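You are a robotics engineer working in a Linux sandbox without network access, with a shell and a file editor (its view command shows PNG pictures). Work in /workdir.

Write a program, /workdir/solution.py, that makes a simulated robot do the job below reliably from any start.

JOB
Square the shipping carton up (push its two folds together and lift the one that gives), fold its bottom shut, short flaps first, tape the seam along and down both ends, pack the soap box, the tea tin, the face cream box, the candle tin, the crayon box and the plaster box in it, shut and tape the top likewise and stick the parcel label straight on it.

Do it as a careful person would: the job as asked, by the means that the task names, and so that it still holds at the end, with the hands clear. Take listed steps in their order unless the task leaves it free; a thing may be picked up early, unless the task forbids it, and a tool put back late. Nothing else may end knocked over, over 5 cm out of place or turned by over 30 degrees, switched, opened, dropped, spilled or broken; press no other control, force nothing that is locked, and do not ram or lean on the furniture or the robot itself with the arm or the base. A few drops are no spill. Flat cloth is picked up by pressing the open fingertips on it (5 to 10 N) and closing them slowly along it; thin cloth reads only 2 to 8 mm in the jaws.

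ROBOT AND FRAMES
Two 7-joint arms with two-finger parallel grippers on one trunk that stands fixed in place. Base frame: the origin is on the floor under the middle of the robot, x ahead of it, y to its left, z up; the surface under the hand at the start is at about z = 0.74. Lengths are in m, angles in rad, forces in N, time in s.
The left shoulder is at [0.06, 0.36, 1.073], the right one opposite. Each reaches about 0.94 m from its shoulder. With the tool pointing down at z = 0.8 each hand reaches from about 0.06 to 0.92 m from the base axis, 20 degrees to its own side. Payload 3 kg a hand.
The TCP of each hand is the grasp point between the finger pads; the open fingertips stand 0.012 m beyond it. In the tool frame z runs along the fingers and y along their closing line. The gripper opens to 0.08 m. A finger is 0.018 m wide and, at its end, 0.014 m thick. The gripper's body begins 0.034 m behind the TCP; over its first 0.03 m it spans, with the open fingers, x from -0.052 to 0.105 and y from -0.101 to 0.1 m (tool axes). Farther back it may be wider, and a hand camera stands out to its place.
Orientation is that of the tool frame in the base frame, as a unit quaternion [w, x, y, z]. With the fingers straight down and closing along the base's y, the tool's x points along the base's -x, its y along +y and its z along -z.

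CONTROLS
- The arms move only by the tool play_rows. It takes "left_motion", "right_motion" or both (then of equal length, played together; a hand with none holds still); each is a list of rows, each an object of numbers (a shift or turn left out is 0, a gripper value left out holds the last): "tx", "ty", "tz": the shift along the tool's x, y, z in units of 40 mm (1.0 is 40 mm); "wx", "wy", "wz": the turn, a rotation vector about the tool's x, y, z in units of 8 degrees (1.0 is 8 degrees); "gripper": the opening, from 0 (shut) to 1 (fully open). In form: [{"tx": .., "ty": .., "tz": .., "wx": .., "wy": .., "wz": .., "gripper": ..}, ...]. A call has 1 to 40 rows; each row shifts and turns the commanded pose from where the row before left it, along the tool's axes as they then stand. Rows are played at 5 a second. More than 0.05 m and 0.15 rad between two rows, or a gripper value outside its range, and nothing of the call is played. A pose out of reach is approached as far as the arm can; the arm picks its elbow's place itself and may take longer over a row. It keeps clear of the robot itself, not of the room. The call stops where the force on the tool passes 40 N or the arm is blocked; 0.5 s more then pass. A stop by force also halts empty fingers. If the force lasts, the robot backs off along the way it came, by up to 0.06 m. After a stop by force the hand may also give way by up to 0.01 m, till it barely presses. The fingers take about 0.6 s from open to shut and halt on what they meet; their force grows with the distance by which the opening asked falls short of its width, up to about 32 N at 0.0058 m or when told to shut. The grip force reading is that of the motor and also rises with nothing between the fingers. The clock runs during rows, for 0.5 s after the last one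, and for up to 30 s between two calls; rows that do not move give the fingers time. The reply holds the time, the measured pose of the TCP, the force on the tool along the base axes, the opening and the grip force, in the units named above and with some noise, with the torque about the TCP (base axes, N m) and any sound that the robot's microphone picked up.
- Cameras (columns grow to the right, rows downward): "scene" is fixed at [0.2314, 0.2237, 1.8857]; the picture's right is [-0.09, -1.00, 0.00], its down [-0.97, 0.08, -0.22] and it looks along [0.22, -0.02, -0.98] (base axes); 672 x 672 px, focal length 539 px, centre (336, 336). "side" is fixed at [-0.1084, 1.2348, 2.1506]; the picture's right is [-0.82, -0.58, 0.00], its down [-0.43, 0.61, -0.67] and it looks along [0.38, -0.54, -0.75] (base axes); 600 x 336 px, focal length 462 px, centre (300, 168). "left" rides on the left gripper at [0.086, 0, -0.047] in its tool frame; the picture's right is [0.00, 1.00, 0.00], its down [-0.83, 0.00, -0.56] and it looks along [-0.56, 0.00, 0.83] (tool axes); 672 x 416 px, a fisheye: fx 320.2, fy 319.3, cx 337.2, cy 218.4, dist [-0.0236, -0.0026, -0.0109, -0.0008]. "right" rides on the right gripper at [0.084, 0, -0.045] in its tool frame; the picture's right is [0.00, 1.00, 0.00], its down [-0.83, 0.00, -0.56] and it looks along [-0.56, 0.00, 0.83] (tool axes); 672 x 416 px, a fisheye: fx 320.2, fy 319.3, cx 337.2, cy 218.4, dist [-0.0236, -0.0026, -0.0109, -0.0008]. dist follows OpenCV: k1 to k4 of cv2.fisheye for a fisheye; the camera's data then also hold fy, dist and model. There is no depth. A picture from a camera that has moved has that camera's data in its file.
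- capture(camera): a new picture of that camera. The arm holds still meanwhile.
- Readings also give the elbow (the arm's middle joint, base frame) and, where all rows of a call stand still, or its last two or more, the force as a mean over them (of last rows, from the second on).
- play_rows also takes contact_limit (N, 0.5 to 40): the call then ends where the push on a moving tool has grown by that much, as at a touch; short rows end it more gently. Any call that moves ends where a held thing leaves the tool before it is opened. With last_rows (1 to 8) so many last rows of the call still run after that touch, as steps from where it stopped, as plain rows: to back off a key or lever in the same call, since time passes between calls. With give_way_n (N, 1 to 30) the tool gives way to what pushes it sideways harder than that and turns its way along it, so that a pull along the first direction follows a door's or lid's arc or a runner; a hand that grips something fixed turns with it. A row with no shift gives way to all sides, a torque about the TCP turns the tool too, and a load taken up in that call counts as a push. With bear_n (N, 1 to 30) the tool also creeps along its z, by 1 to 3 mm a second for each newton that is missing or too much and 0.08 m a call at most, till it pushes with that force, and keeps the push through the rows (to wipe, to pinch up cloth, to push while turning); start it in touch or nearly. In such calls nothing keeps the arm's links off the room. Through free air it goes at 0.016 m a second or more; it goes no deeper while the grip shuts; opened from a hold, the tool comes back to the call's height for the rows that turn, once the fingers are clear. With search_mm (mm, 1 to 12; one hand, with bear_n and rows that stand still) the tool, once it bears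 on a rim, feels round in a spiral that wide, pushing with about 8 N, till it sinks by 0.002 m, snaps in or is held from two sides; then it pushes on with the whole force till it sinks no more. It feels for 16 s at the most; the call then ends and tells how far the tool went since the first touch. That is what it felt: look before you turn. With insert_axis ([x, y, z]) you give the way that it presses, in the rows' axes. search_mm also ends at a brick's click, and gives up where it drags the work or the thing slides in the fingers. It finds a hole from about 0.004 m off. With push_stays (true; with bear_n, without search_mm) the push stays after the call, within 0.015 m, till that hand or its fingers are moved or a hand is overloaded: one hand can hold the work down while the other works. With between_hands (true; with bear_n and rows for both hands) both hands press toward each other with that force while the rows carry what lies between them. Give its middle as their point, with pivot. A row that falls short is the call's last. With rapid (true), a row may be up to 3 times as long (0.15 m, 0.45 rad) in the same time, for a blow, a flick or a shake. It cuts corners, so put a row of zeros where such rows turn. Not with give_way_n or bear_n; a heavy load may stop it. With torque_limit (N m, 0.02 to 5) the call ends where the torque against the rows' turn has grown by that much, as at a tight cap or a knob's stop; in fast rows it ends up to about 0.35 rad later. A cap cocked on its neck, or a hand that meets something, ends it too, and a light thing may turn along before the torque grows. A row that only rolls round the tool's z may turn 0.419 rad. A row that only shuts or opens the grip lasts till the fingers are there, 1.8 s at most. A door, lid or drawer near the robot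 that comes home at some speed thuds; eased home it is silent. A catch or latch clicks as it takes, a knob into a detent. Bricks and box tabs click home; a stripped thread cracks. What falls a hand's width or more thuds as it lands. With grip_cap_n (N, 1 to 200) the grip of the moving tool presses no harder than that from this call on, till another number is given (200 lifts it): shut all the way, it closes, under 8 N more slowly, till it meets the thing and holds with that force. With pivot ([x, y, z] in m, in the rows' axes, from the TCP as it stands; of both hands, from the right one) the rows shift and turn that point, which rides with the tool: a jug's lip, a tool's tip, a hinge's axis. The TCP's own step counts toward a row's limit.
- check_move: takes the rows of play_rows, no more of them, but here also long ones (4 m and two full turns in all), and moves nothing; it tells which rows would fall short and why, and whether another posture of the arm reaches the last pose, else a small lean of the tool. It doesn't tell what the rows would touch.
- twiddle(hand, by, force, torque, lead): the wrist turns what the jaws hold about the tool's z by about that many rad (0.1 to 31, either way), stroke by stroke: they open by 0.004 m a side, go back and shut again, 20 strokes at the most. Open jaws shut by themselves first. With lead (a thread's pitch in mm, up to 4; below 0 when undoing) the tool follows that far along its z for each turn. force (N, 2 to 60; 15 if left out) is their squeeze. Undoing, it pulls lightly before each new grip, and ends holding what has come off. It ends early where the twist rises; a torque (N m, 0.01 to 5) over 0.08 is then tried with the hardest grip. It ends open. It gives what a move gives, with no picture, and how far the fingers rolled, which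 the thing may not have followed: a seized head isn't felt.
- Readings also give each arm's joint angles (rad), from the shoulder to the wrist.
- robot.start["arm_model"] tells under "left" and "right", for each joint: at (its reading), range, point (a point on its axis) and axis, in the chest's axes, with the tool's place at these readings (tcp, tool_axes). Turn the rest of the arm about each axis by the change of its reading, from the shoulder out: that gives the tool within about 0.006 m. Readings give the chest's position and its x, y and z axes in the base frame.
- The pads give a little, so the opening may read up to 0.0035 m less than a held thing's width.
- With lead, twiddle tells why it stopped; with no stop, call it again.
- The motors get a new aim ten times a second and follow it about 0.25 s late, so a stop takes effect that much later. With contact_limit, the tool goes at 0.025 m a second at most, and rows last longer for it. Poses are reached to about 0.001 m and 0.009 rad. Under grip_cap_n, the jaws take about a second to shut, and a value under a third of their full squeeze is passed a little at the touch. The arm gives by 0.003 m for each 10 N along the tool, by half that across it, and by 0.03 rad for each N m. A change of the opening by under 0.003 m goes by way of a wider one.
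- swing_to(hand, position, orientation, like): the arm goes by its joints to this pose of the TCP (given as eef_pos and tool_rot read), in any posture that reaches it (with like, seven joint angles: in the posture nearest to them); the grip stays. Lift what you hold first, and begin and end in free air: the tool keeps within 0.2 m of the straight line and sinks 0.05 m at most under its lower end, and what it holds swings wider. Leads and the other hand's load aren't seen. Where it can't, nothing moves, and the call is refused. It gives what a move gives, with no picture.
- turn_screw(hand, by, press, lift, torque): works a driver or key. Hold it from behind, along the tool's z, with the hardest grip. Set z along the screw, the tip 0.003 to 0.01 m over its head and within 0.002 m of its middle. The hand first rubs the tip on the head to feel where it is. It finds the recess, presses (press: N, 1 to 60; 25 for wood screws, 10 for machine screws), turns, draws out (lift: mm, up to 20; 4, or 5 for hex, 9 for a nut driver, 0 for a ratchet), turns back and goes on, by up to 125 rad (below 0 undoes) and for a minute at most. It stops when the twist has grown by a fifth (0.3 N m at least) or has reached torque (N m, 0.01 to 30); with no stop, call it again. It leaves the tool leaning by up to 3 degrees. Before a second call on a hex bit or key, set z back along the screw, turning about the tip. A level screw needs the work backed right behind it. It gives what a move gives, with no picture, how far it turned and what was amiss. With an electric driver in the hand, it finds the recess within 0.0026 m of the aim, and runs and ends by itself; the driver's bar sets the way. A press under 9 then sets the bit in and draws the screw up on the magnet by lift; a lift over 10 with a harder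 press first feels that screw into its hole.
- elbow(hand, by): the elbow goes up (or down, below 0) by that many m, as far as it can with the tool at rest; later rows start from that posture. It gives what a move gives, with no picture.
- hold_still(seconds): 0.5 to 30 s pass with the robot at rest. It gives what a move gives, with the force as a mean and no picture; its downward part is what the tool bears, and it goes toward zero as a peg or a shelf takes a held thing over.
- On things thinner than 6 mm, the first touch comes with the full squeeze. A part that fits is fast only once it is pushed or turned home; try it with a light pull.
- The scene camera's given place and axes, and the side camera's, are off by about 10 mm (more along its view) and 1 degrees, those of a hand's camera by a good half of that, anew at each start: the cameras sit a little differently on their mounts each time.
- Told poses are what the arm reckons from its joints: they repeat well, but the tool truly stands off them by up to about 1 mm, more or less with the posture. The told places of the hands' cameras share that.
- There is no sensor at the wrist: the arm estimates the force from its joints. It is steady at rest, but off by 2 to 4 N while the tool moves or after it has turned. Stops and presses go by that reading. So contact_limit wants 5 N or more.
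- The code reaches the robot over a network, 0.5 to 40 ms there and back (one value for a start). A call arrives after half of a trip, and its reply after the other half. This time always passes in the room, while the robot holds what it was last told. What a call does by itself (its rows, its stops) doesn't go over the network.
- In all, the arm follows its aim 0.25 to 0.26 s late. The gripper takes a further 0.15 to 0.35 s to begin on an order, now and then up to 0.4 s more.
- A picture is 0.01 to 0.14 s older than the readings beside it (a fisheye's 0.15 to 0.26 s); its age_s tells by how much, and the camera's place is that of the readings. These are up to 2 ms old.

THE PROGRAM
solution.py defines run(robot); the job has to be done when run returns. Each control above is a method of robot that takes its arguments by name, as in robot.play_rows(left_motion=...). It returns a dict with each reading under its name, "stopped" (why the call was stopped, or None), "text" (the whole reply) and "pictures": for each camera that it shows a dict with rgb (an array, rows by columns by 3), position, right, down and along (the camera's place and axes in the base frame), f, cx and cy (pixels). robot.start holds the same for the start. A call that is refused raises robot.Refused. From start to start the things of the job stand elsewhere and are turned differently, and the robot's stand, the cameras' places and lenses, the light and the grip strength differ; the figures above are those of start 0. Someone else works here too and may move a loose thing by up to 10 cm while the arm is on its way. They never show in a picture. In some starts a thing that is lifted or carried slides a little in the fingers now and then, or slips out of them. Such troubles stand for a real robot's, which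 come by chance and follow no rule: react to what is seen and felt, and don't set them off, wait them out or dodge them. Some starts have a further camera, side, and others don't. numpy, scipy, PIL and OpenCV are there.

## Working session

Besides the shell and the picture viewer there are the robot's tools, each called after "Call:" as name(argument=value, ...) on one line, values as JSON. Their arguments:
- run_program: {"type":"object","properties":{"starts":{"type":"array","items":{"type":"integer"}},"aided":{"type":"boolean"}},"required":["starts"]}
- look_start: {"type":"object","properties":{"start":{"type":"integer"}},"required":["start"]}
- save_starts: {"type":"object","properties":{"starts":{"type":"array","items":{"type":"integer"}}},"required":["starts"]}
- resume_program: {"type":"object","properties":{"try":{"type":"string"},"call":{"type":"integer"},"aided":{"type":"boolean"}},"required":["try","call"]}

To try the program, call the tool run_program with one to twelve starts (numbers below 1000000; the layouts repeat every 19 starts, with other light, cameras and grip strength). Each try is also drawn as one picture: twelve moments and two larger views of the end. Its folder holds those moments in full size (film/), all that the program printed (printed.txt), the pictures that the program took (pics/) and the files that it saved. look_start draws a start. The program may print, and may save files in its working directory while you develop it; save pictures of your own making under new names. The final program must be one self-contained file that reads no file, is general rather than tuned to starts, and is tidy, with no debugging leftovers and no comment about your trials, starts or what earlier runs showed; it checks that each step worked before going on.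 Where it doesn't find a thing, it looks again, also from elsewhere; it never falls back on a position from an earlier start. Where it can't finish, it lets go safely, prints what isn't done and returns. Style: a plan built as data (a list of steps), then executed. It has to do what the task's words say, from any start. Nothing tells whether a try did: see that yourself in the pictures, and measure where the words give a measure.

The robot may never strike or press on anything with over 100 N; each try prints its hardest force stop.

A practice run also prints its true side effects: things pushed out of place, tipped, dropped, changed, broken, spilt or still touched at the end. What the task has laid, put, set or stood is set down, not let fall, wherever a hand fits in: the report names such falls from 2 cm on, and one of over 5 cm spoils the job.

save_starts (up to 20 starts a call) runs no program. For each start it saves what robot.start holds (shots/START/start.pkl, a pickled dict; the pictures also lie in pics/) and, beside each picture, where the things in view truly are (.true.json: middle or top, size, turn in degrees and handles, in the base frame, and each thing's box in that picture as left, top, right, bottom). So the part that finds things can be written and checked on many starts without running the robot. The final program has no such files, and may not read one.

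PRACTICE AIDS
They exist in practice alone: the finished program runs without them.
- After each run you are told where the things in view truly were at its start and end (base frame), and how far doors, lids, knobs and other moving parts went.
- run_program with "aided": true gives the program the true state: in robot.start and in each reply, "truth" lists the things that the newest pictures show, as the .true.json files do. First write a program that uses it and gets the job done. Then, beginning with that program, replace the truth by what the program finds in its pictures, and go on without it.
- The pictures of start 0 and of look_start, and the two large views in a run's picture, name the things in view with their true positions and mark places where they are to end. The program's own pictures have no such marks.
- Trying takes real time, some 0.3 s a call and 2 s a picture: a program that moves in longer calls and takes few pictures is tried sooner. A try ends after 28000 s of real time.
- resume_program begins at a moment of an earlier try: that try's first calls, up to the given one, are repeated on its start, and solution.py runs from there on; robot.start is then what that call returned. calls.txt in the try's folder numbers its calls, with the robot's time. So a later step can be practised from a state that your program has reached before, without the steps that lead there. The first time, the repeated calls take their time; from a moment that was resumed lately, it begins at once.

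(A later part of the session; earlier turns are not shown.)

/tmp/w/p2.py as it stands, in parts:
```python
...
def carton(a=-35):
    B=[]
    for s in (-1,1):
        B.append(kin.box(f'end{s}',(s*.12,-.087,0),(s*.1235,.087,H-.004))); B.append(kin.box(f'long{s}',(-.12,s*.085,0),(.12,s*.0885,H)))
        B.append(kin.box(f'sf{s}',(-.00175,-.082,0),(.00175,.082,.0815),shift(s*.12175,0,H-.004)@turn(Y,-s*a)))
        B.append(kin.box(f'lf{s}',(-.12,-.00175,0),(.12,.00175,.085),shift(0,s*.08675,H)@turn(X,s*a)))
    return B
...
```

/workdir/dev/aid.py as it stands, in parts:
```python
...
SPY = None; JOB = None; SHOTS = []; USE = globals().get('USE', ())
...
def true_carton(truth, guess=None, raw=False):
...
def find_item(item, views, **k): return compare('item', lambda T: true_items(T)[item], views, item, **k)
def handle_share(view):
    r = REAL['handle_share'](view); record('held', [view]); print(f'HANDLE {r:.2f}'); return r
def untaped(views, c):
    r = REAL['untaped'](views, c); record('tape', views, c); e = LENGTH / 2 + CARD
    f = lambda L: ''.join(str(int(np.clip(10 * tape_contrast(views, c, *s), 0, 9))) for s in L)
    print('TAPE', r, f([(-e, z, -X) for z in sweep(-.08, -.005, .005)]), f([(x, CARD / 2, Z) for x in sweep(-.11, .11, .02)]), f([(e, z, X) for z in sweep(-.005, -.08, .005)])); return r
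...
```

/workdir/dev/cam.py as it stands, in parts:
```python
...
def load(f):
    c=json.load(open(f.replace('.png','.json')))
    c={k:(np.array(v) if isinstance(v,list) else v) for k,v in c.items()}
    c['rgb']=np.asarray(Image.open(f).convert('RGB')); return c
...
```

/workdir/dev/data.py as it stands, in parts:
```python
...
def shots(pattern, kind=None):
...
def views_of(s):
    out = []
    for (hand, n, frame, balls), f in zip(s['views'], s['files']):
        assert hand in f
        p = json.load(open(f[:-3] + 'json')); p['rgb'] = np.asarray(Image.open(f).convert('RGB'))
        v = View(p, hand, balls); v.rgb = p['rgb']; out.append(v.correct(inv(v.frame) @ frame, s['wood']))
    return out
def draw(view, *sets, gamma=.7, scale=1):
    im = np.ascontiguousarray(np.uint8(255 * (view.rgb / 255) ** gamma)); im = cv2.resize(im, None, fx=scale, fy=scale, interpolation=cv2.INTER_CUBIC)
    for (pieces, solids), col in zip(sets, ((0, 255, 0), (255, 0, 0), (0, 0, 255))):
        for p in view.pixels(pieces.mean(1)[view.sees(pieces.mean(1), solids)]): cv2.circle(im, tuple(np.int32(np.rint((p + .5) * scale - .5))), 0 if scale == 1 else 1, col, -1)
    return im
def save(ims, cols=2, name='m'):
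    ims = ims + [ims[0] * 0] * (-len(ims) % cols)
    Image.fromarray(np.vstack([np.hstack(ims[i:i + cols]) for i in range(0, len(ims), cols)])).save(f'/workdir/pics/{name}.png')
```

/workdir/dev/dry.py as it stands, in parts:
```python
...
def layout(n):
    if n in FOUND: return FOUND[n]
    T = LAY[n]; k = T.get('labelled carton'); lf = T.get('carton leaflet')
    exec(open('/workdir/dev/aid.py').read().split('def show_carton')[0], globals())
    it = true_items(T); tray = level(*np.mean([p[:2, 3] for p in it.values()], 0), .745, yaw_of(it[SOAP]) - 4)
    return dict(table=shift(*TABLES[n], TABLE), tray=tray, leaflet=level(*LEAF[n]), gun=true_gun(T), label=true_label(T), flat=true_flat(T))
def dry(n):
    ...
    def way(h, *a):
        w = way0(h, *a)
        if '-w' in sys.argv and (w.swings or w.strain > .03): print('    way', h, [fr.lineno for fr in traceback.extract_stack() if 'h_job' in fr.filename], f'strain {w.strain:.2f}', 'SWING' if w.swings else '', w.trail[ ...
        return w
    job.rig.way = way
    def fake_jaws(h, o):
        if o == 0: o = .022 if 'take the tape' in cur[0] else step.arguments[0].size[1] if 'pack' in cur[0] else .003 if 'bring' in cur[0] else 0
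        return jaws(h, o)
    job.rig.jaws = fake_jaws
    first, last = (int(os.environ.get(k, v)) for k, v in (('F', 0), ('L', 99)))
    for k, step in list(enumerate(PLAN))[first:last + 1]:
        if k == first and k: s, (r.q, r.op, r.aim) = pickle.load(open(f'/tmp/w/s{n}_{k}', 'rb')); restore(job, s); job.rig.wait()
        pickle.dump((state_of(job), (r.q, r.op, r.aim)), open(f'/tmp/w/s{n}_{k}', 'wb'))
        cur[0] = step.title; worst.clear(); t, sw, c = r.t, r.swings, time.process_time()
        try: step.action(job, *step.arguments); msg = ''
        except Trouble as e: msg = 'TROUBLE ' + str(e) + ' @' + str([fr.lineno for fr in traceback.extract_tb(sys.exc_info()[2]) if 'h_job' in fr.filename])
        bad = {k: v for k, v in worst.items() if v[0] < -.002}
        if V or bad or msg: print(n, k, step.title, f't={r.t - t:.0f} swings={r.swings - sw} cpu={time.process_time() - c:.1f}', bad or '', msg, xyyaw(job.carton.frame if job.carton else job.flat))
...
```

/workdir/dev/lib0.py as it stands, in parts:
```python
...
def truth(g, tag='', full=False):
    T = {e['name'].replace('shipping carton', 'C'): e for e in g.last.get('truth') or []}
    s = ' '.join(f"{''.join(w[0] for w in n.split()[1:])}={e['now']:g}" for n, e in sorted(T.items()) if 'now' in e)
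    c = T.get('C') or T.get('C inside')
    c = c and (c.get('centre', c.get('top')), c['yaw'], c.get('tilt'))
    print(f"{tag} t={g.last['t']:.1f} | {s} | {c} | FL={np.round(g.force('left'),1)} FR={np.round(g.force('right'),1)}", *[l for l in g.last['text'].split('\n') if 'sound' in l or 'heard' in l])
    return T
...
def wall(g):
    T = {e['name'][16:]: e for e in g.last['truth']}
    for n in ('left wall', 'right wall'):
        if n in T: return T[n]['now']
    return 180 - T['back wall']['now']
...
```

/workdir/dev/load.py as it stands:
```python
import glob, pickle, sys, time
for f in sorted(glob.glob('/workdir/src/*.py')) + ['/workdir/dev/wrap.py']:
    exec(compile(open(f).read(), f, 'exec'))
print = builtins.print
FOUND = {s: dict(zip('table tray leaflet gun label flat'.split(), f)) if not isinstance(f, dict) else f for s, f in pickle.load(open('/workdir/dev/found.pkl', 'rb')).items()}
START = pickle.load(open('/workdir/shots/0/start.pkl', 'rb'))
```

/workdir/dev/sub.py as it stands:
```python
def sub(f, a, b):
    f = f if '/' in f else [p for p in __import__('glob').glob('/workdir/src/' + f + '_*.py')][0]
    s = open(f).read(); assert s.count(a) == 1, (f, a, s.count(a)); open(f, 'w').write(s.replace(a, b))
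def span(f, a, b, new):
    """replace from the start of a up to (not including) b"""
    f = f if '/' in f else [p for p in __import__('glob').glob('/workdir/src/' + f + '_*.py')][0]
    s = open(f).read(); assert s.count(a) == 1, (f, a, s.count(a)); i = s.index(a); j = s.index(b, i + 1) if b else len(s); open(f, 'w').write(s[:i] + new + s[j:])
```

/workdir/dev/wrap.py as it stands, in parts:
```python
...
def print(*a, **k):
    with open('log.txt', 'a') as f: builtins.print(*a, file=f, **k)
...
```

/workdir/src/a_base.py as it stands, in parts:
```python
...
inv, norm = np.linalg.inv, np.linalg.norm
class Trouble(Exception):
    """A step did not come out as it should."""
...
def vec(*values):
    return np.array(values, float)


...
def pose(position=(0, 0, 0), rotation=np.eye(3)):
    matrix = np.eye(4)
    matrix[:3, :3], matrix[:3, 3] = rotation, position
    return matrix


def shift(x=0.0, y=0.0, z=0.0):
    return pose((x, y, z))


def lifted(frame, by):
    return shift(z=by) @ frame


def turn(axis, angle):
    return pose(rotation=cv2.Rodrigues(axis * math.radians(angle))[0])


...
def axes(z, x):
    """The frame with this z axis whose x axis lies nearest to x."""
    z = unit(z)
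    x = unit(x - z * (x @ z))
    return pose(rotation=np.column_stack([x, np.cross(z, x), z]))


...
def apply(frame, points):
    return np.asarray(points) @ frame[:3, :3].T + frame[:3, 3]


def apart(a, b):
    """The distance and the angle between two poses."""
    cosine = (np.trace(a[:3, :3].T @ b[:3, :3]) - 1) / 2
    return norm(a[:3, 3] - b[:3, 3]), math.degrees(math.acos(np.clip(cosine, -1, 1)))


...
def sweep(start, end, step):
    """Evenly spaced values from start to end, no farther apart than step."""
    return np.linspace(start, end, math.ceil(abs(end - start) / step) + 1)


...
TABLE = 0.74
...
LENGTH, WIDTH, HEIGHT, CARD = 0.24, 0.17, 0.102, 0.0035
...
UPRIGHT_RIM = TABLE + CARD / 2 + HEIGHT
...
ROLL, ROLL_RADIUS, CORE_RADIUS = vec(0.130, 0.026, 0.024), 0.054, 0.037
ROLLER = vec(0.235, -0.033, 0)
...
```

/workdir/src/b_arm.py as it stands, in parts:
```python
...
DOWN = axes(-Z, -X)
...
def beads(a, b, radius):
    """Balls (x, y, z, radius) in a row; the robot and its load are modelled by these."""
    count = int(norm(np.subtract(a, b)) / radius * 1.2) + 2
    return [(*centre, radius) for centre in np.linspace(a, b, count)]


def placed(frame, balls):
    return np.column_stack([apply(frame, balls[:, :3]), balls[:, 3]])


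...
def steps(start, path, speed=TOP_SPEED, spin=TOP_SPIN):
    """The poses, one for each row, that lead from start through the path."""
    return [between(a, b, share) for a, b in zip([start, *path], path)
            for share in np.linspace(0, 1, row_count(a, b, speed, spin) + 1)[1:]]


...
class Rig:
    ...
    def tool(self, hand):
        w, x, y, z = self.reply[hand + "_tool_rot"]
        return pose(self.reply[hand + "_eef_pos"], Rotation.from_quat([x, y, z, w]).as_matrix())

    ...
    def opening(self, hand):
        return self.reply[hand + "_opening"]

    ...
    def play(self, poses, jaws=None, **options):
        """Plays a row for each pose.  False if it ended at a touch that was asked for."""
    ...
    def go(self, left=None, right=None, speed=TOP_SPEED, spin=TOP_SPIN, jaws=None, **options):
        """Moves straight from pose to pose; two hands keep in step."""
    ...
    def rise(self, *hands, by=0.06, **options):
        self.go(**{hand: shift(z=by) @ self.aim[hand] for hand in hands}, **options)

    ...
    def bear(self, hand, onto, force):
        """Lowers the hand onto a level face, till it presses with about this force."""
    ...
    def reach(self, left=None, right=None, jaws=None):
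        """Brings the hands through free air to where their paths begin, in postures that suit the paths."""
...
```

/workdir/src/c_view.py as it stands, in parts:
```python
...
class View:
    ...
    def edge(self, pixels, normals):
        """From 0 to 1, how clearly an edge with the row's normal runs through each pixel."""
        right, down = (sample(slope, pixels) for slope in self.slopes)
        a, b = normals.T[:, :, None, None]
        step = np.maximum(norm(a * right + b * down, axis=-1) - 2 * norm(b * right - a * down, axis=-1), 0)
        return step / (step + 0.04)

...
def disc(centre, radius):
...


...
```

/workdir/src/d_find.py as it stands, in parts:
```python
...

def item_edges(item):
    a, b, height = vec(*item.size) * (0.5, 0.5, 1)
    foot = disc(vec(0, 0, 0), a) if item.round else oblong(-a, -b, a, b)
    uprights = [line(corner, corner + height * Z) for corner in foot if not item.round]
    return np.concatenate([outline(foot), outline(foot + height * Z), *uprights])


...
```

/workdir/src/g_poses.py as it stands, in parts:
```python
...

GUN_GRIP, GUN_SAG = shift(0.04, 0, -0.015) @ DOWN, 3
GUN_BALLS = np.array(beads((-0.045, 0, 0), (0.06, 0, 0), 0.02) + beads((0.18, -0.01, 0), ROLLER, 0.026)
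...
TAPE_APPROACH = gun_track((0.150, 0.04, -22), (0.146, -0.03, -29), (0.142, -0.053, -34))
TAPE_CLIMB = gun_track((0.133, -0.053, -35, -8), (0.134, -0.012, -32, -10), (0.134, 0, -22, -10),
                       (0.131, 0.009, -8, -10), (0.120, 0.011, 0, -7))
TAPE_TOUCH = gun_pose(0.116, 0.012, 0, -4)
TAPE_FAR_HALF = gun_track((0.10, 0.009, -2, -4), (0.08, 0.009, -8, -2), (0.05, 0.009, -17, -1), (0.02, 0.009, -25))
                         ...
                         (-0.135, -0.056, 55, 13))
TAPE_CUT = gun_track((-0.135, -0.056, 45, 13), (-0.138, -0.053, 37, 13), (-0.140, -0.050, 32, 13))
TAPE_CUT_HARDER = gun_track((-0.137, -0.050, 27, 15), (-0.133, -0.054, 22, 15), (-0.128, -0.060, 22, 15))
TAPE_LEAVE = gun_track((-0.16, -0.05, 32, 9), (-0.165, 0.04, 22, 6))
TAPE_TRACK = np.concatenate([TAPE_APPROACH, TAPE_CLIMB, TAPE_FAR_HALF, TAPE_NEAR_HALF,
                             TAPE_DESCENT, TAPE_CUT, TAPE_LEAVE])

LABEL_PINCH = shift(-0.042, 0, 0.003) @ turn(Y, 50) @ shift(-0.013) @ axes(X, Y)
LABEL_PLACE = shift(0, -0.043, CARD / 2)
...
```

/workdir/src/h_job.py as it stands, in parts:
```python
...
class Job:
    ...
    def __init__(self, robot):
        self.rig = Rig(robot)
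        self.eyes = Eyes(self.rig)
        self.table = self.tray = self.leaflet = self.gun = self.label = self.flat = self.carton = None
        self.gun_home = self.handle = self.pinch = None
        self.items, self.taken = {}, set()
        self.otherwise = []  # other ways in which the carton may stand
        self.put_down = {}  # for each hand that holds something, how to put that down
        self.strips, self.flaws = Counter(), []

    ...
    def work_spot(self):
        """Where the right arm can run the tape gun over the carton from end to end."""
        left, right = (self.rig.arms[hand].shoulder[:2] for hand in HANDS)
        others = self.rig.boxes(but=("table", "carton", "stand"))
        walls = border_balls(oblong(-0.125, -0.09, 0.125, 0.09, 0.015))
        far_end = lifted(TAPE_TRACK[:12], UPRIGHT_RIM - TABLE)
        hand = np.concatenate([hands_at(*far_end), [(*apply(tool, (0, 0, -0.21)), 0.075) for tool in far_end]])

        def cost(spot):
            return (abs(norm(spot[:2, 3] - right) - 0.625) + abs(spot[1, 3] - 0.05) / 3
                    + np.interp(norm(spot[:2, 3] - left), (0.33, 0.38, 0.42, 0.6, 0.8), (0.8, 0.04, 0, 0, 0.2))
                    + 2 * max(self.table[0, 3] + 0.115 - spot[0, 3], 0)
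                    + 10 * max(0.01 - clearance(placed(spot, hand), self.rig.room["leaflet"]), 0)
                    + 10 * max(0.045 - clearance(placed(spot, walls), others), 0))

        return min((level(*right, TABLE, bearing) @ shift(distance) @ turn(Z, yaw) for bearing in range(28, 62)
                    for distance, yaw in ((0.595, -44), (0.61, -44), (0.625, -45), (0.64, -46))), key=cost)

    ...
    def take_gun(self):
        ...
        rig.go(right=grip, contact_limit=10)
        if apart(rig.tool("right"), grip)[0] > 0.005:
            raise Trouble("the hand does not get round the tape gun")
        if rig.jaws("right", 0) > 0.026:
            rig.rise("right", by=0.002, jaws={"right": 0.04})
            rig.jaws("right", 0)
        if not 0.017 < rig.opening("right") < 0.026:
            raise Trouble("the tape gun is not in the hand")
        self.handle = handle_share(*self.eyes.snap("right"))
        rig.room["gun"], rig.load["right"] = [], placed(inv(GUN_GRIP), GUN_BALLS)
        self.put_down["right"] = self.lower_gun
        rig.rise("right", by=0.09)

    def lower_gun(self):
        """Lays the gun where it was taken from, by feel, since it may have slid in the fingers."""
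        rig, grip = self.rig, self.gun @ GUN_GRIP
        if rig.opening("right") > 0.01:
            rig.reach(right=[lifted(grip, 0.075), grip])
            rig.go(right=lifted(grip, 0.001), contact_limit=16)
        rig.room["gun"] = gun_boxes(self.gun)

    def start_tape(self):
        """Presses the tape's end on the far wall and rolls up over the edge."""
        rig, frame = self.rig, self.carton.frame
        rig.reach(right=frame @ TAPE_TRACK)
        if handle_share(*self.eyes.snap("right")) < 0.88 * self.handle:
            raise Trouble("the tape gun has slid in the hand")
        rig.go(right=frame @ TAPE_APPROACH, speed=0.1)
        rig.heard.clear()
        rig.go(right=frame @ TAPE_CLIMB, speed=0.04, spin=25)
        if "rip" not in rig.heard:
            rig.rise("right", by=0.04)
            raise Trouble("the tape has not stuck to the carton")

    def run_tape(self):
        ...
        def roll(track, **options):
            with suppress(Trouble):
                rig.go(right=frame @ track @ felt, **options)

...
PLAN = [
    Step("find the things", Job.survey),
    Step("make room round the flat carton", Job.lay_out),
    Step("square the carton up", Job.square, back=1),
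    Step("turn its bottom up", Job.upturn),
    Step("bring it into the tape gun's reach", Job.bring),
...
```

View /workdir/pics/m.png

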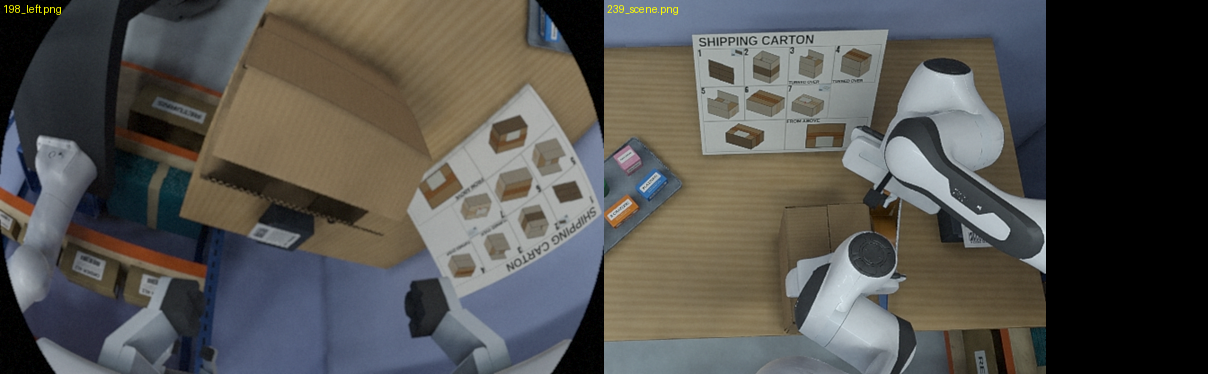

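```bash
cd /workdir
cat > /tmp/x.py <<'E'
def start_tape(self):
    rig, frame = self.rig, self.carton.frame
    rig.reach(right=frame @ TAPE_TRACK)
    rig.go(right=frame @ TAPE_APPROACH, speed=0.1)
    rows = steps(rig.aim['right'], list(frame @ TAPE_CLIMB), 0.04, 25)
    for k in range(0, len(rows), 3):
        rig.play({'right': rows[k:k + 3]}); roller(self)
    rig.bear("right", frame @ TAPE_TOUCH, 10); roller(self)
    felt = shift(rig.aim["right"][2, 3] - (frame @ TAPE_TOUCH)[2, 3] + 0.003)
    rig.go(right=frame @ TAPE_FAR_HALF @ felt, speed=.07); roller(self)
def roller(self):
    rig = self.rig; e = SPY.truth.get('blue tape gun'); c = true_carton(SPY.truth); f = c.frame if c.frame[0, 0] > 0 else c.frame @ turn(Z, 180)
    if not e: return print('      no gun truth; miss', np.round(apart(rig.tool('right'), rig.aim['right']), 3))
    h, m = vec(*e['handles'][0]), vec(*e['centre']); g0 = rig.tool('right') @ inv(GUN_GRIP); a = g0[:3, :3] @ vec(.094, .017, 0)
    R = Rotation.align_vectors([m - h], [a])[0].as_matrix() @ g0[:3, :3]; g = inv(f) @ pose(h, R)
    print('      roller', (apply(g, ROLLER) * 1000).round(), 'lean', round(math.degrees(math.atan2(g[0, 0], -g[2, 0]))), 'side', round(math.degrees(math.asin(g[1, 0]))), 'miss', np.round(apart(rig.tool('right'), rig.aim['right']), 3))
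PLAN[9] = PLAN[9]._replace(action=start_tape)
E
dev/res "056_2:9:9 056_5:9:9" /tmp/x.py
```

```text
056_start2 call 108
056_start5 call 131
2265 solution.py
```

Call:
resume_program(try="056_start5", call=131, aided=true)

```text
start 5: the program ran to its end; ended at 279 s after 18 calls; force stops 0; side effects: parcel back bottom is still touched; parcel front bottom is still touched; tape gun is still touched; picture: runs/057_start5/film.png
truly, at the start (base frame, m): shipping carton middle [0.583, 0.26, 0.742], turned -90.0 degrees; soap box middle [0.706, 0.693, 0.758], turned -45.0 degrees; shipping carton inside top [0.538, 0.26, 0.828], turned -90.0 degrees; tea tin middle [0.773, 0.619, 0.765], turned -28.0 degrees; face cream box middle [0.84, 0.545, 0.765], turned -52.0 degrees; candle tin middle [0.642, 0.635, 0.761], turned -83.0 degrees; crayon box middle [0.709, 0.561, 0.754], turned -50.0 degrees; plaster box middle [0.776, 0.487, 0.757], turned -44.0 degrees; parcel label middle [0.632, -0.28, 0.815], turned -90.0 degrees; shipping carton back bottom flap middle [0.489, 0.09, 0.752], turned to 0.0 degrees (shut 90.0, open 0.0); shipping carton back wall middle [0.583, 0.09, 0.752], turned to 178.0 degrees (shut 90.0, open 0.0); shipping carton back top flap middle [0.677, 0.09, 0.752], turned to 0.0 degrees (shut 90.0, open 0.0); shipping carton front bottom flap middle [0.489, 0.26, 0.742], turned to 0.0 degrees (shut 90.0, open 0.0); blue tape gun middle [0.598, -0.125, 0.769], turned 0.0 degrees; shipping carton left bottom flap middle [0.493, 0.295, 0.749], turned to 0.0 degrees (shut 90.0, open 0.0); shipping carton left wall middle [0.583, 0.295, 0.749], turned to 2.0 degrees (shut 90.0, open 0.0)
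truly, at the end (base frame, m): shipping carton middle [0.522, 0.169, 0.876], turned 178.0 degrees; soap box middle [0.706, 0.693, 0.758], turned -45.0 degrees; shipping carton inside top [0.519, 0.082, 0.921], turned 178.0 degrees; tea tin middle [0.773, 0.619, 0.765], turned -28.0 degrees; face cream box middle [0.84, 0.545, 0.765], turned -52.0 degrees; candle tin middle [0.642, 0.635, 0.761], turned -83.0 degrees; crayon box middle [0.709, 0.561, 0.754], turned -50.0 degrees; plaster box middle [0.776, 0.487, 0.757], turned -44.0 degrees; parcel label middle [0.632, -0.28, 0.815], turned -90.0 degrees; shipping carton right bottom flap middle [0.44, 0.084, 0.923], turned to 90.0 degrees (shut 90.0, open 0.0); shipping carton front bottom flap middle [0.52, 0.126, 0.927], turned to 90.3 degrees (shut 90.0, open 0.0); shipping carton back bottom flap middle [0.516, 0.039, 0.927], turned to 90.3 degrees (shut 90.0, open 0.0); blue tape gun middle [0.641, 0.073, 1.045], turned -174.0 degrees; shipping carton right wall middle [0.397, 0.086, 0.876], turned to 89.5 degrees (shut 90.0, open 0.0); shipping carton back wall middle [0.515, -0.004, 0.876], turned to 90.5 degrees (shut 90.0, open 0.0); shipping carton left bottom flap middle [0.597, 0.08, 0.923], turned to 90.0 degrees (shut 90.0, open 0.0)
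truly, parts that move: shipping carton back bottom flap turns from 90 (shut) to 0 (open) degrees: 0 at the start, -1.4 to 90.3 on the way, 90.3 at the end; shipping carton back wall turns from 90 (shut) to 0 (open) degrees: 178 at the start, 45 to 178 on the way, 90.5 at the end; shipping carton back top flap turns from 90 (shut) to 0 (open) degrees: 0 at the start, -0.9 to 2.6 on the way, 2.5 at the end; shipping carton front bottom flap turns from 90 (shut) to 0 (open) degrees: 0 at the start, -2.6 to 90.3 on the way, 90.3 at the end; shipping carton left bottom flap turns from 90 (shut) to 0 (open) degrees: 0 at the start, 0 to 126.9 on the way, 90 at the end; shipping carton left wall turns from 90 (shut) to 0 (open) degrees: 2 at the start, 2 to 135 on the way, 89.5 at the end; shipping carton left top flap turns from 90 (shut) to 0 (open) degrees: 0 at the start, 0 to 0 on the way, 0 at the end; shipping carton front top flap turns from 90 (shut) to 0 (open) degrees: 0 at the start, -0.2 to 3.4 on the way, -0.2 at the end
flaws [] left 0
```

```bash
cd /workdir; dev/lg "057" 9 10 | cut -c1-140
```

```text
--- 057_start5
== 9 start the tape on the bottom's far end (call 131,cpu 1,06:45)
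WAY right .23 swings 1 [ .1 .4 .3 2.3 -.2 .5 .6] [.1 .9 .5 1.1 1.3 1. 1.6]
 #132 play3 t=255.1 R(.545,-.141,.944) F(-1,-1,-5) o21.8 M.2 | C=522,169,876,178,90 bluet@r=40,-0,-15,17,-15 
 #133 swin t=259.0 R(.773,.088,1.237) F(2,3,-5) o21.8 M.1 | 
 #134 play3 t=260.3 R(.773,.088,1.137) F(3,4,-5) o21.8 M.1 | 
 #135 play8 t=262.6 R(.798,.087,1.019) F(1,2,-4) o21.8 M.1 | 
 #136 play3 t=263.8 R(.794,.086,1.024) F(11,3,-6) o23.3 M-1.6 | bluet@r=39,-4,-15,23,-14 heard: rip 
 roller [137. -12. -45.] lean -35 side -3 miss [.005 2.31 ]
 #137 play3 t=265.0 R(.792,.086,1.044) F(11,2,-5) o23.3 M-1.5 | 
 roller [136. -12. -27.] lean -34 side -3 miss [.005 2.601]
 #138 play3 t=266.1 R(.789,.086,1.064) F(12,1,-5) o23.5 M-1.5 | 
 roller [137. -12. -9.] lean -33 side -3 miss [.005 2.364]
 #139 play3 t=267.3 R(.775,.086,1.080) F(10,2,-6) o23.7 M-1.3 | heard: rip 
 roller [137. -13. -4.] lean -28 side -2 miss [.005 2.482]
 #140 play3 t=268.5 R(.760,.088,1.099) F(7,1,-0) o23.5 M-.3 | heard: rip 
 roller [129. -13. 7.] lean -25 side -3 miss [.004 .697]
 #141 play3 t=270.4 R(.737,.089,1.110) F(3,2,-5) o21.8 M.1 | bluet@r=39,-0,-15,18,-15 
 roller [105. -15. 20.] lean -26 side -4 miss [0. .325]
 #142 play3 t=271.5 R(.717,.090,1.121) F(3,3,-4) o21.8 M.1 | 
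 roller [101. -13. 22.] lean -20 side -3 miss [.001 .34 ]
 #143 play3 t=272.8 R(.695,.090,1.130) F(3,2,-4) o21.8 M.0 | 
 roller [100. -13. 20.] lean -13 side -3 miss [.001 .328]
 #144 play3 t=273.9 R(.673,.091,1.135) F(2,2,-4) o21.8 M.2 | 
 roller [ 99. -15. 17.] lean -7 side -4 miss [.001 .2 ]
 #145 play1 t=274.8 R(.668,.091,1.140) F(1,2,-6) o21.8 M.2 | 
 #146 play2 t=275.7 R(.669,.091,1.134) F(1,3,-6) o21.8 M.1 | 
 #147 play2 t=276.7 R(.668,.092,1.133) F(2,2,2) o21.8 M.3 | 
 #148 play1 t=277.4 R(.668,.091,1.133) F(3,2,5) o21.8 M.4 | 
 roller [103. -13. 13.] lean -4 side -3 miss [.004 .527]
 #149 play5 t=278.9 R(.650,.091,1.101) F(4,3,5) o21.8 M.9 | heard: snap 
 roller [ 16. -15. 13.] lean -26 side -4 miss [.003 1.221]
```

```bash
cd /workdir; cat > /tmp/t.py <<'E'
exec(open('/workdir/dev/data.py').read())
ims=[]
for pat in ('056_start2','056_start8','056_start11'):
    for s in list(shots(pat,'held'))[:2]:
        v=views_of(s)[0]; ims.append(cv2.resize(draw(v),None,fx=.8,fy=.8))
save(ims,2)
E
python3 /tmp/t.py
```

```text
(no output)
```

View /workdir/pics/m.png

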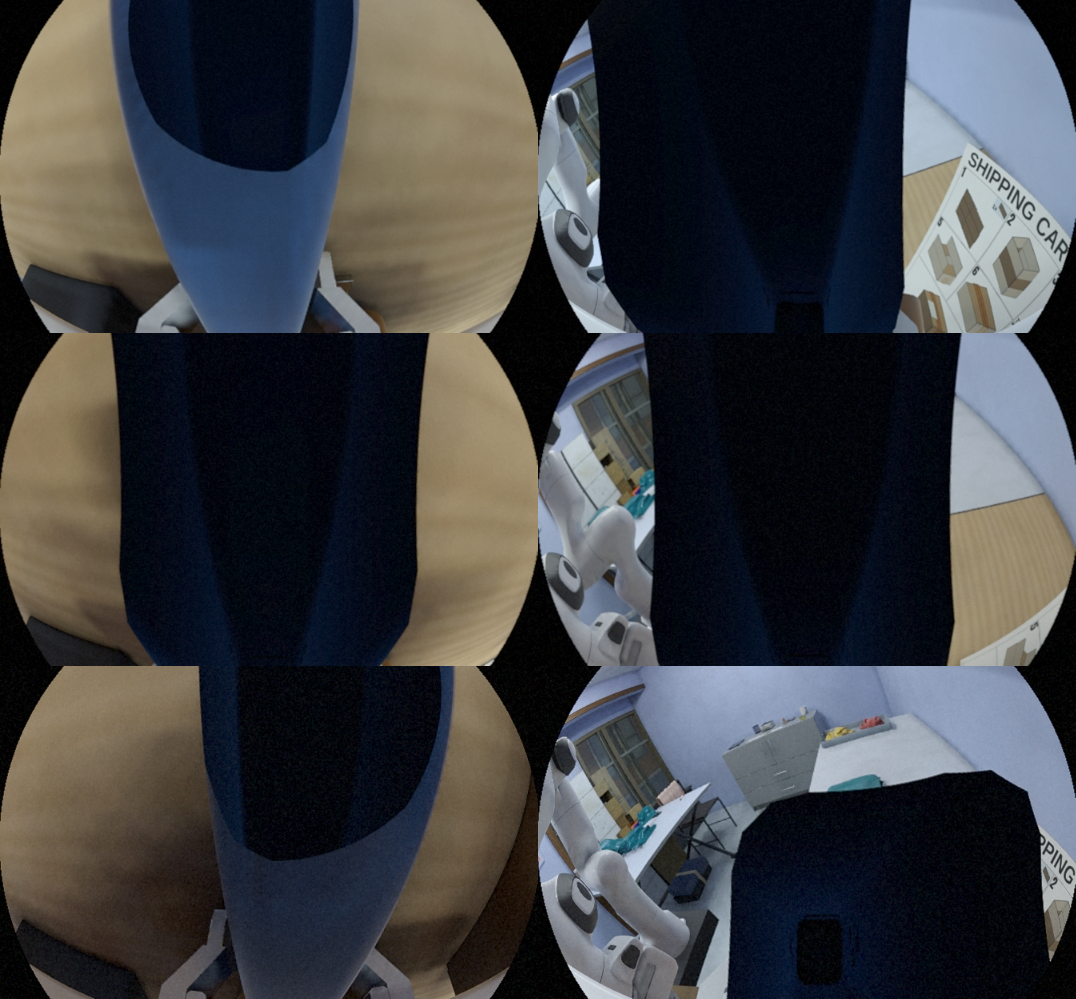

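```bash
cd /workdir; cp -r src bak/src_0700; python3 - <<'E'
exec(open('dev/sub.py').read())
span('g', 'GUN_GRIP, GUN_SAG =', 'TAPE_CUT =', '''GUN_GRIP = shift(0.04, 0, -0.015) @ DOWN
GUN_BALLS = placed(inv(GUN_GRIP), np.array(
    beads((-0.045, 0, 0), (0.06, 0, 0), 0.02) + beads((0.18, -0.01, 0), ROLLER, 0.026)
    + [(*point, 0.028) for point in disc(ROLL * (1, 1, 0), 0.03)[::6]]))
SAGGING_GUN_BALLS = np.concatenate([GUN_BALLS, placed(turn(Y, 28), GUN_BALLS)])


def gun_pose(x, z, lean, wring=0):
    """The right hand when the gun's roller is at (x, 0, z) and it leans toward -x, the way it runs.

    Wringing the hand further than the gun can follow presses the roller on a wall.
    """
    return shift(x, 0, z) @ turn(Y, -lean) @ axes(-Y, -Z) @ pose(-ROLLER) @ GUN_GRIP @ turn(Z, -wring)


def gun_track(*stations):
    return np.array([gun_pose(*station) for station in stations])


# Laying the gun's side against the right wall undoes any sag in the fingers.
GUN_STRAIGHTEN = np.array([shift(y=-WIDTH / 2 - CARD - 0.029 - gap) @ gun_pose(0.08, z, -12)
                           for gap, z in ((0.09, 0.03), (0.09, -0.025), (0.03, -0.025), (-0.001, -0.025),
                                          (0.015, -0.025), (0.015, 0.06))])
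GUN_FEEL = gun_track((0.06, 0.06, -25), (0.06, 0.0135, -25))
TAPE_APPROACH = gun_track((0.06, 0.04, -25), (0.150, 0.04, -22), (0.146, -0.03, -29), (0.142, -0.053, -34))
TAPE_CLIMB = gun_track((0.134, -0.053, -35, -6), (0.134, -0.015, -30, -7), (0.134, -0.002, -12, -6),
                       (0.130, 0.008, 0, -4), (0.122, 0.0105, 0, -1), (0.10, 0.0105, -2))
TAPE_FAR_HALF = gun_track((0.08, 0.0105, -8), (0.05, 0.0105, -17), (0.02, 0.0105, -25))
TAPE_NEAR_HALF = gun_track(*((0.02 - 0.147 * k, 0.010, 72 * k - 25) for k in sweep(0.08, 1, 0.08)))
TAPE_DESCENT = gun_track((-0.134, 0.003, 49), (-0.137, -0.008, 53, 1), (-0.136, -0.018, 55, 4), (-0.135, -0.034, 55, 9),
                         (-0.135, -0.056, 55, 13))
''')
span('g', 'TAPE_TRACK =', 'LABEL_PINCH =', '''TAPE_TRACK = np.concatenate([GUN_STRAIGHTEN, GUN_FEEL, TAPE_APPROACH, TAPE_CLIMB, TAPE_FAR_HALF, TAPE_NEAR_HALF,
                             TAPE_DESCENT, TAPE_CUT, TAPE_LEAVE])

''')
sub('h', 'lifted(TAPE_TRACK[:12], UPRIGHT_RIM - TABLE)', 'lifted(np.concatenate([TAPE_APPROACH, TAPE_CLIMB]), UPRIGHT_RIM - TABLE)')
span('d', 'def handle_share', 'def item_edges', '')
sub('h', 'self.gun_home = self.handle = self.pinch = None', 'self.gun_home = self.pinch = None\n        self.gun_slip = pose()  # how far the gun has slid along its handle, in the tool\'s frame')
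span('h', '        self.handle = handle_share(', '    def lower_gun', '''        rig.room["gun"], rig.load["right"] = [], SAGGING_GUN_BALLS
        self.put_down["right"], self.gun_slip = self.lower_gun, pose()
        rig.rise("right", by=0.11)

''')
sub('h', '''        rig, grip = self.rig, self.gun @ GUN_GRIP
        if rig.opening("right") > 0.01:
            rig.reach(right=[lifted(grip, 0.075), grip])
''', '''        rig, grip = self.rig, self.gun @ GUN_GRIP @ self.gun_slip
        if rig.opening("right") > 0.01:
            rig.load["right"] = SAGGING_GUN_BALLS
            rig.reach(right=[lifted(grip, 0.11), grip])
''')
span('h', '    def start_tape', '        rig.heard.clear()\n        rig.go(right=frame @ TAPE_CLIMB', '''    def set_gun(self):
        """Straightens the gun in the fingers, and feels on the carton's top how far it has slid."""
        rig, frame = self.rig, self.carton.frame
        rig.reach(right=frame @ TAPE_TRACK)
        rig.go(right=frame @ GUN_STRAIGHTEN[1:3])
        rig.go(right=frame @ GUN_STRAIGHTEN[3], speed=0.03)
        over, touch = frame @ GUN_FEEL
        rig.load["right"] = GUN_BALLS
        rig.go(right=[*frame @ GUN_STRAIGHTEN[4:], over])
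        if rig.go(right=lifted(touch, -0.012), contact_limit=5):
            raise Trouble("the tape gun does not meet the carton")
        rig.bear("right", lifted(rig.aim["right"], 0.002), 8)
        self.gun_slip = shift((rig.tool("right")[2, 3] - touch[2, 3]) / touch[2, 0])
        if abs(self.gun_slip[0, 3]) > 0.022:
            raise Trouble("the tape gun has slid in the hand")

    def start_tape(self):
        """Presses the tape's end on the far wall and rolls up over the edge."""
        rig, frame = self.rig, self.carton.frame
        rig.go(right=frame @ TAPE_APPROACH @ self.gun_slip, speed=0.15)
''')
sub('h', 'rig.go(right=frame @ TAPE_CLIMB, speed', 'rig.go(right=frame @ TAPE_CLIMB @ self.gun_slip, speed')
span('h', '        rig.bear("right", frame @ TAPE_TOUCH', '\n        def roll', '')
sub('h', 'track @ felt', 'track @ self.gun_slip')
sub('h', '''        rig, frame = self.rig, self.carton.frame
        rig.go(right=frame @ TAPE_APPROACH''', '''        rig, frame = self.rig, self.carton.frame
        self.set_gun()
        rig.go(right=frame @ TAPE_APPROACH''')
span('/workdir/dev/aid.py', 'def handle_share(view)', 'def untaped', '')
sub('/workdir/dev/dry.py', "    job.rig.jaws = fake_jaws\n", "    job.rig.jaws = fake_jaws; go0 = job.rig.go\n    job.rig.go = lambda *a, **k: go0(*a, **k) and 'contact_limit' not in k\n")
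E
grep -n "contact_limit" dev/fake.py; time F=8 L=11 dev/dryall 0 1 2 3 4 6 7 8 9 10 12 17 18
```

```text
0 8 take the tape gun t=12 swings=0 cpu=0.1 {'r table': (-0.051, 7, 447)}  (0.376,0.144,14)
0 11 put the tape gun back t=14 swings=0 cpu=0.2 {'r table': (-0.069, 7, 518, 122), 'r feeder': (-0.003, 7, 517, 455)}  (0.376,0.144,14)
0 total t=70 swings=2 calls=45 edge 0.25 work (0.376,0.144,14)
2 8 take the tape gun t=7 swings=0 cpu=0.1 {'r table': (-0.051, 7, 447)}  (0.541,0.016,-6)
2 11 put the tape gun back t=7 swings=0 cpu=0.1 {'r table': (-0.069, 7, 518, 122), 'r feeder': (-0.007, 7, 518, 122)}  (0.541,0.016,-6)
2 total t=54 swings=0 calls=30 edge 0.4 work (0.541,0.016,-6)
4 8 take the tape gun t=7 swings=0 cpu=0.0 {'r table': (-0.051, 7, 447)}  (0.564,0.034,-8)
4 11 put the tape gun back t=7 swings=0 cpu=0.1 {'r table': (-0.069, 7, 518, 122)}  (0.564,0.034,-8)
4 total t=53 swings=0 calls=30 edge 0.45 work (0.564,0.034,-8)
7 8 take the tape gun t=7 swings=0 cpu=0.1 {'r table': (-0.051, 7, 447)}  (0.418,0.134,10)
7 11 put the tape gun back t=7 swings=0 cpu=0.1 {'r table': (-0.069, 7, 518, 122)}  (0.418,0.134,10)
7 total t=54 swings=0 calls=30 edge 0.35 work (0.410,0.140,11)
9 8 take the tape gun t=8 swings=0 cpu=0.1 {'r table': (-0.051, 7, 447)}  (0.393,0.133,12)
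9 11 put the tape gun back t=12 swings=2 cpu=4.7 {'r table': (-0.069, 7, 518, 122)}  (0.393,0.133,12)
9 total t=59 swings=2 calls=33 edge 0.3 work (0.384,0.139,13)
12 8 take the tape gun t=7 swings=0 cpu=0.1 {'r table': (-0.051, 7, 447)}  (0.502,0.082,0)
12 11 put the tape gun back t=7 swings=0 cpu=0.1 {'r table': (-0.069, 7, 518, 122)}  (0.502,0.082,0)
12 total t=53 swings=0 calls=30 edge 0.4 work (0.494,0.090,1)
18 8 take the tape gun t=7 swings=0 cpu=0.3 {'r table': (-0.051, 7, 447)}  (0.393,0.133,12)
18 11 put the tape gun back t=12 swings=2 cpu=0.4 {'r table': (-0.069, 7, 518, 122)}  (0.393,0.133,12)
18 total t=67 swings=5 calls=38 edge 0.26 work (0.384,0.139,13)
1 8 take the tape gun t=12 swings=0 cpu=0.1 {'r table': (-0.051, 7, 447)}  (0.375,0.145,14)
1 11 put the tape gun back t=7 swings=0 cpu=0.1 {'r table': (-0.069, 7, 518, 122), 'r feeder': (-0.007, 7, 518, 122)}  (0.375,0.145,14)
1 total t=58 swings=0 calls=35 edge 0.25 work (0.375,0.145,14)
3 8 take the tape gun t=11 swings=0 cpu=0.1 {'r table': (-0.051, 7, 447)}  (0.564,0.034,-8)
3 11 put the tape gun back t=7 swings=0 cpu=0.1 {'r table': (-0.069, 7, 518, 122)}  (0.564,0.034,-8)
3 total t=57 swings=0 calls=35 edge 0.45 work (0.564,0.034,-8)
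6 8 take the tape gun t=10 swings=1 cpu=0.4 {'r table': (-0.051, 7, 447)}  (0.418,0.152,10)
6 11 put the tape gun back t=7 swings=0 cpu=0.1 {'r table': (-0.069, 7, 518, 122), 'r feeder': (-0.003, 7, 517, 455)}  (0.418,0.152,10)
6 total t=56 swings=1 calls=32 edge 0.3 work (0.418,0.152,10)
8 8 take the tape gun t=7 swings=0 cpu=0.1 {'r table': (-0.051, 7, 447)}  (0.436,0.139,8)
8 11 put the tape gun back t=12 swings=2 cpu=0.6 {'r table': (-0.069, 7, 517, 455)}  (0.436,0.139,8)
8 total t=58 swings=2 calls=33 edge 0.35 work (0.436,0.139,8)
10 8 take the tape gun t=12 swings=0 cpu=0.1 {'r table': (-0.051, 7, 447)}  (0.435,0.102,7)
10 11 put the tape gun back t=13 swings=0 cpu=0.1 {'r table': (-0.069, 7, 517, 455)}  (0.435,0.102,7)
10 total t=63 swings=0 calls=41 edge 0.35 work (0.435,0.102,7)
17 8 take the tape gun t=7 swings=0 cpu=0.1 {'r table': (-0.051, 7, 447)}  (0.564,0.034,-8)
17 11 put the tape gun back t=7 swings=0 cpu=0.1 {'r table': (-0.069, 7, 518, 122)}  (0.564,0.034,-8)
17 total t=53 swings=0 calls=30 edge 0.45 work (0.564,0.034,-8)
real	0m40.542s
user	1m7.304s
sys	0m1.739s
```

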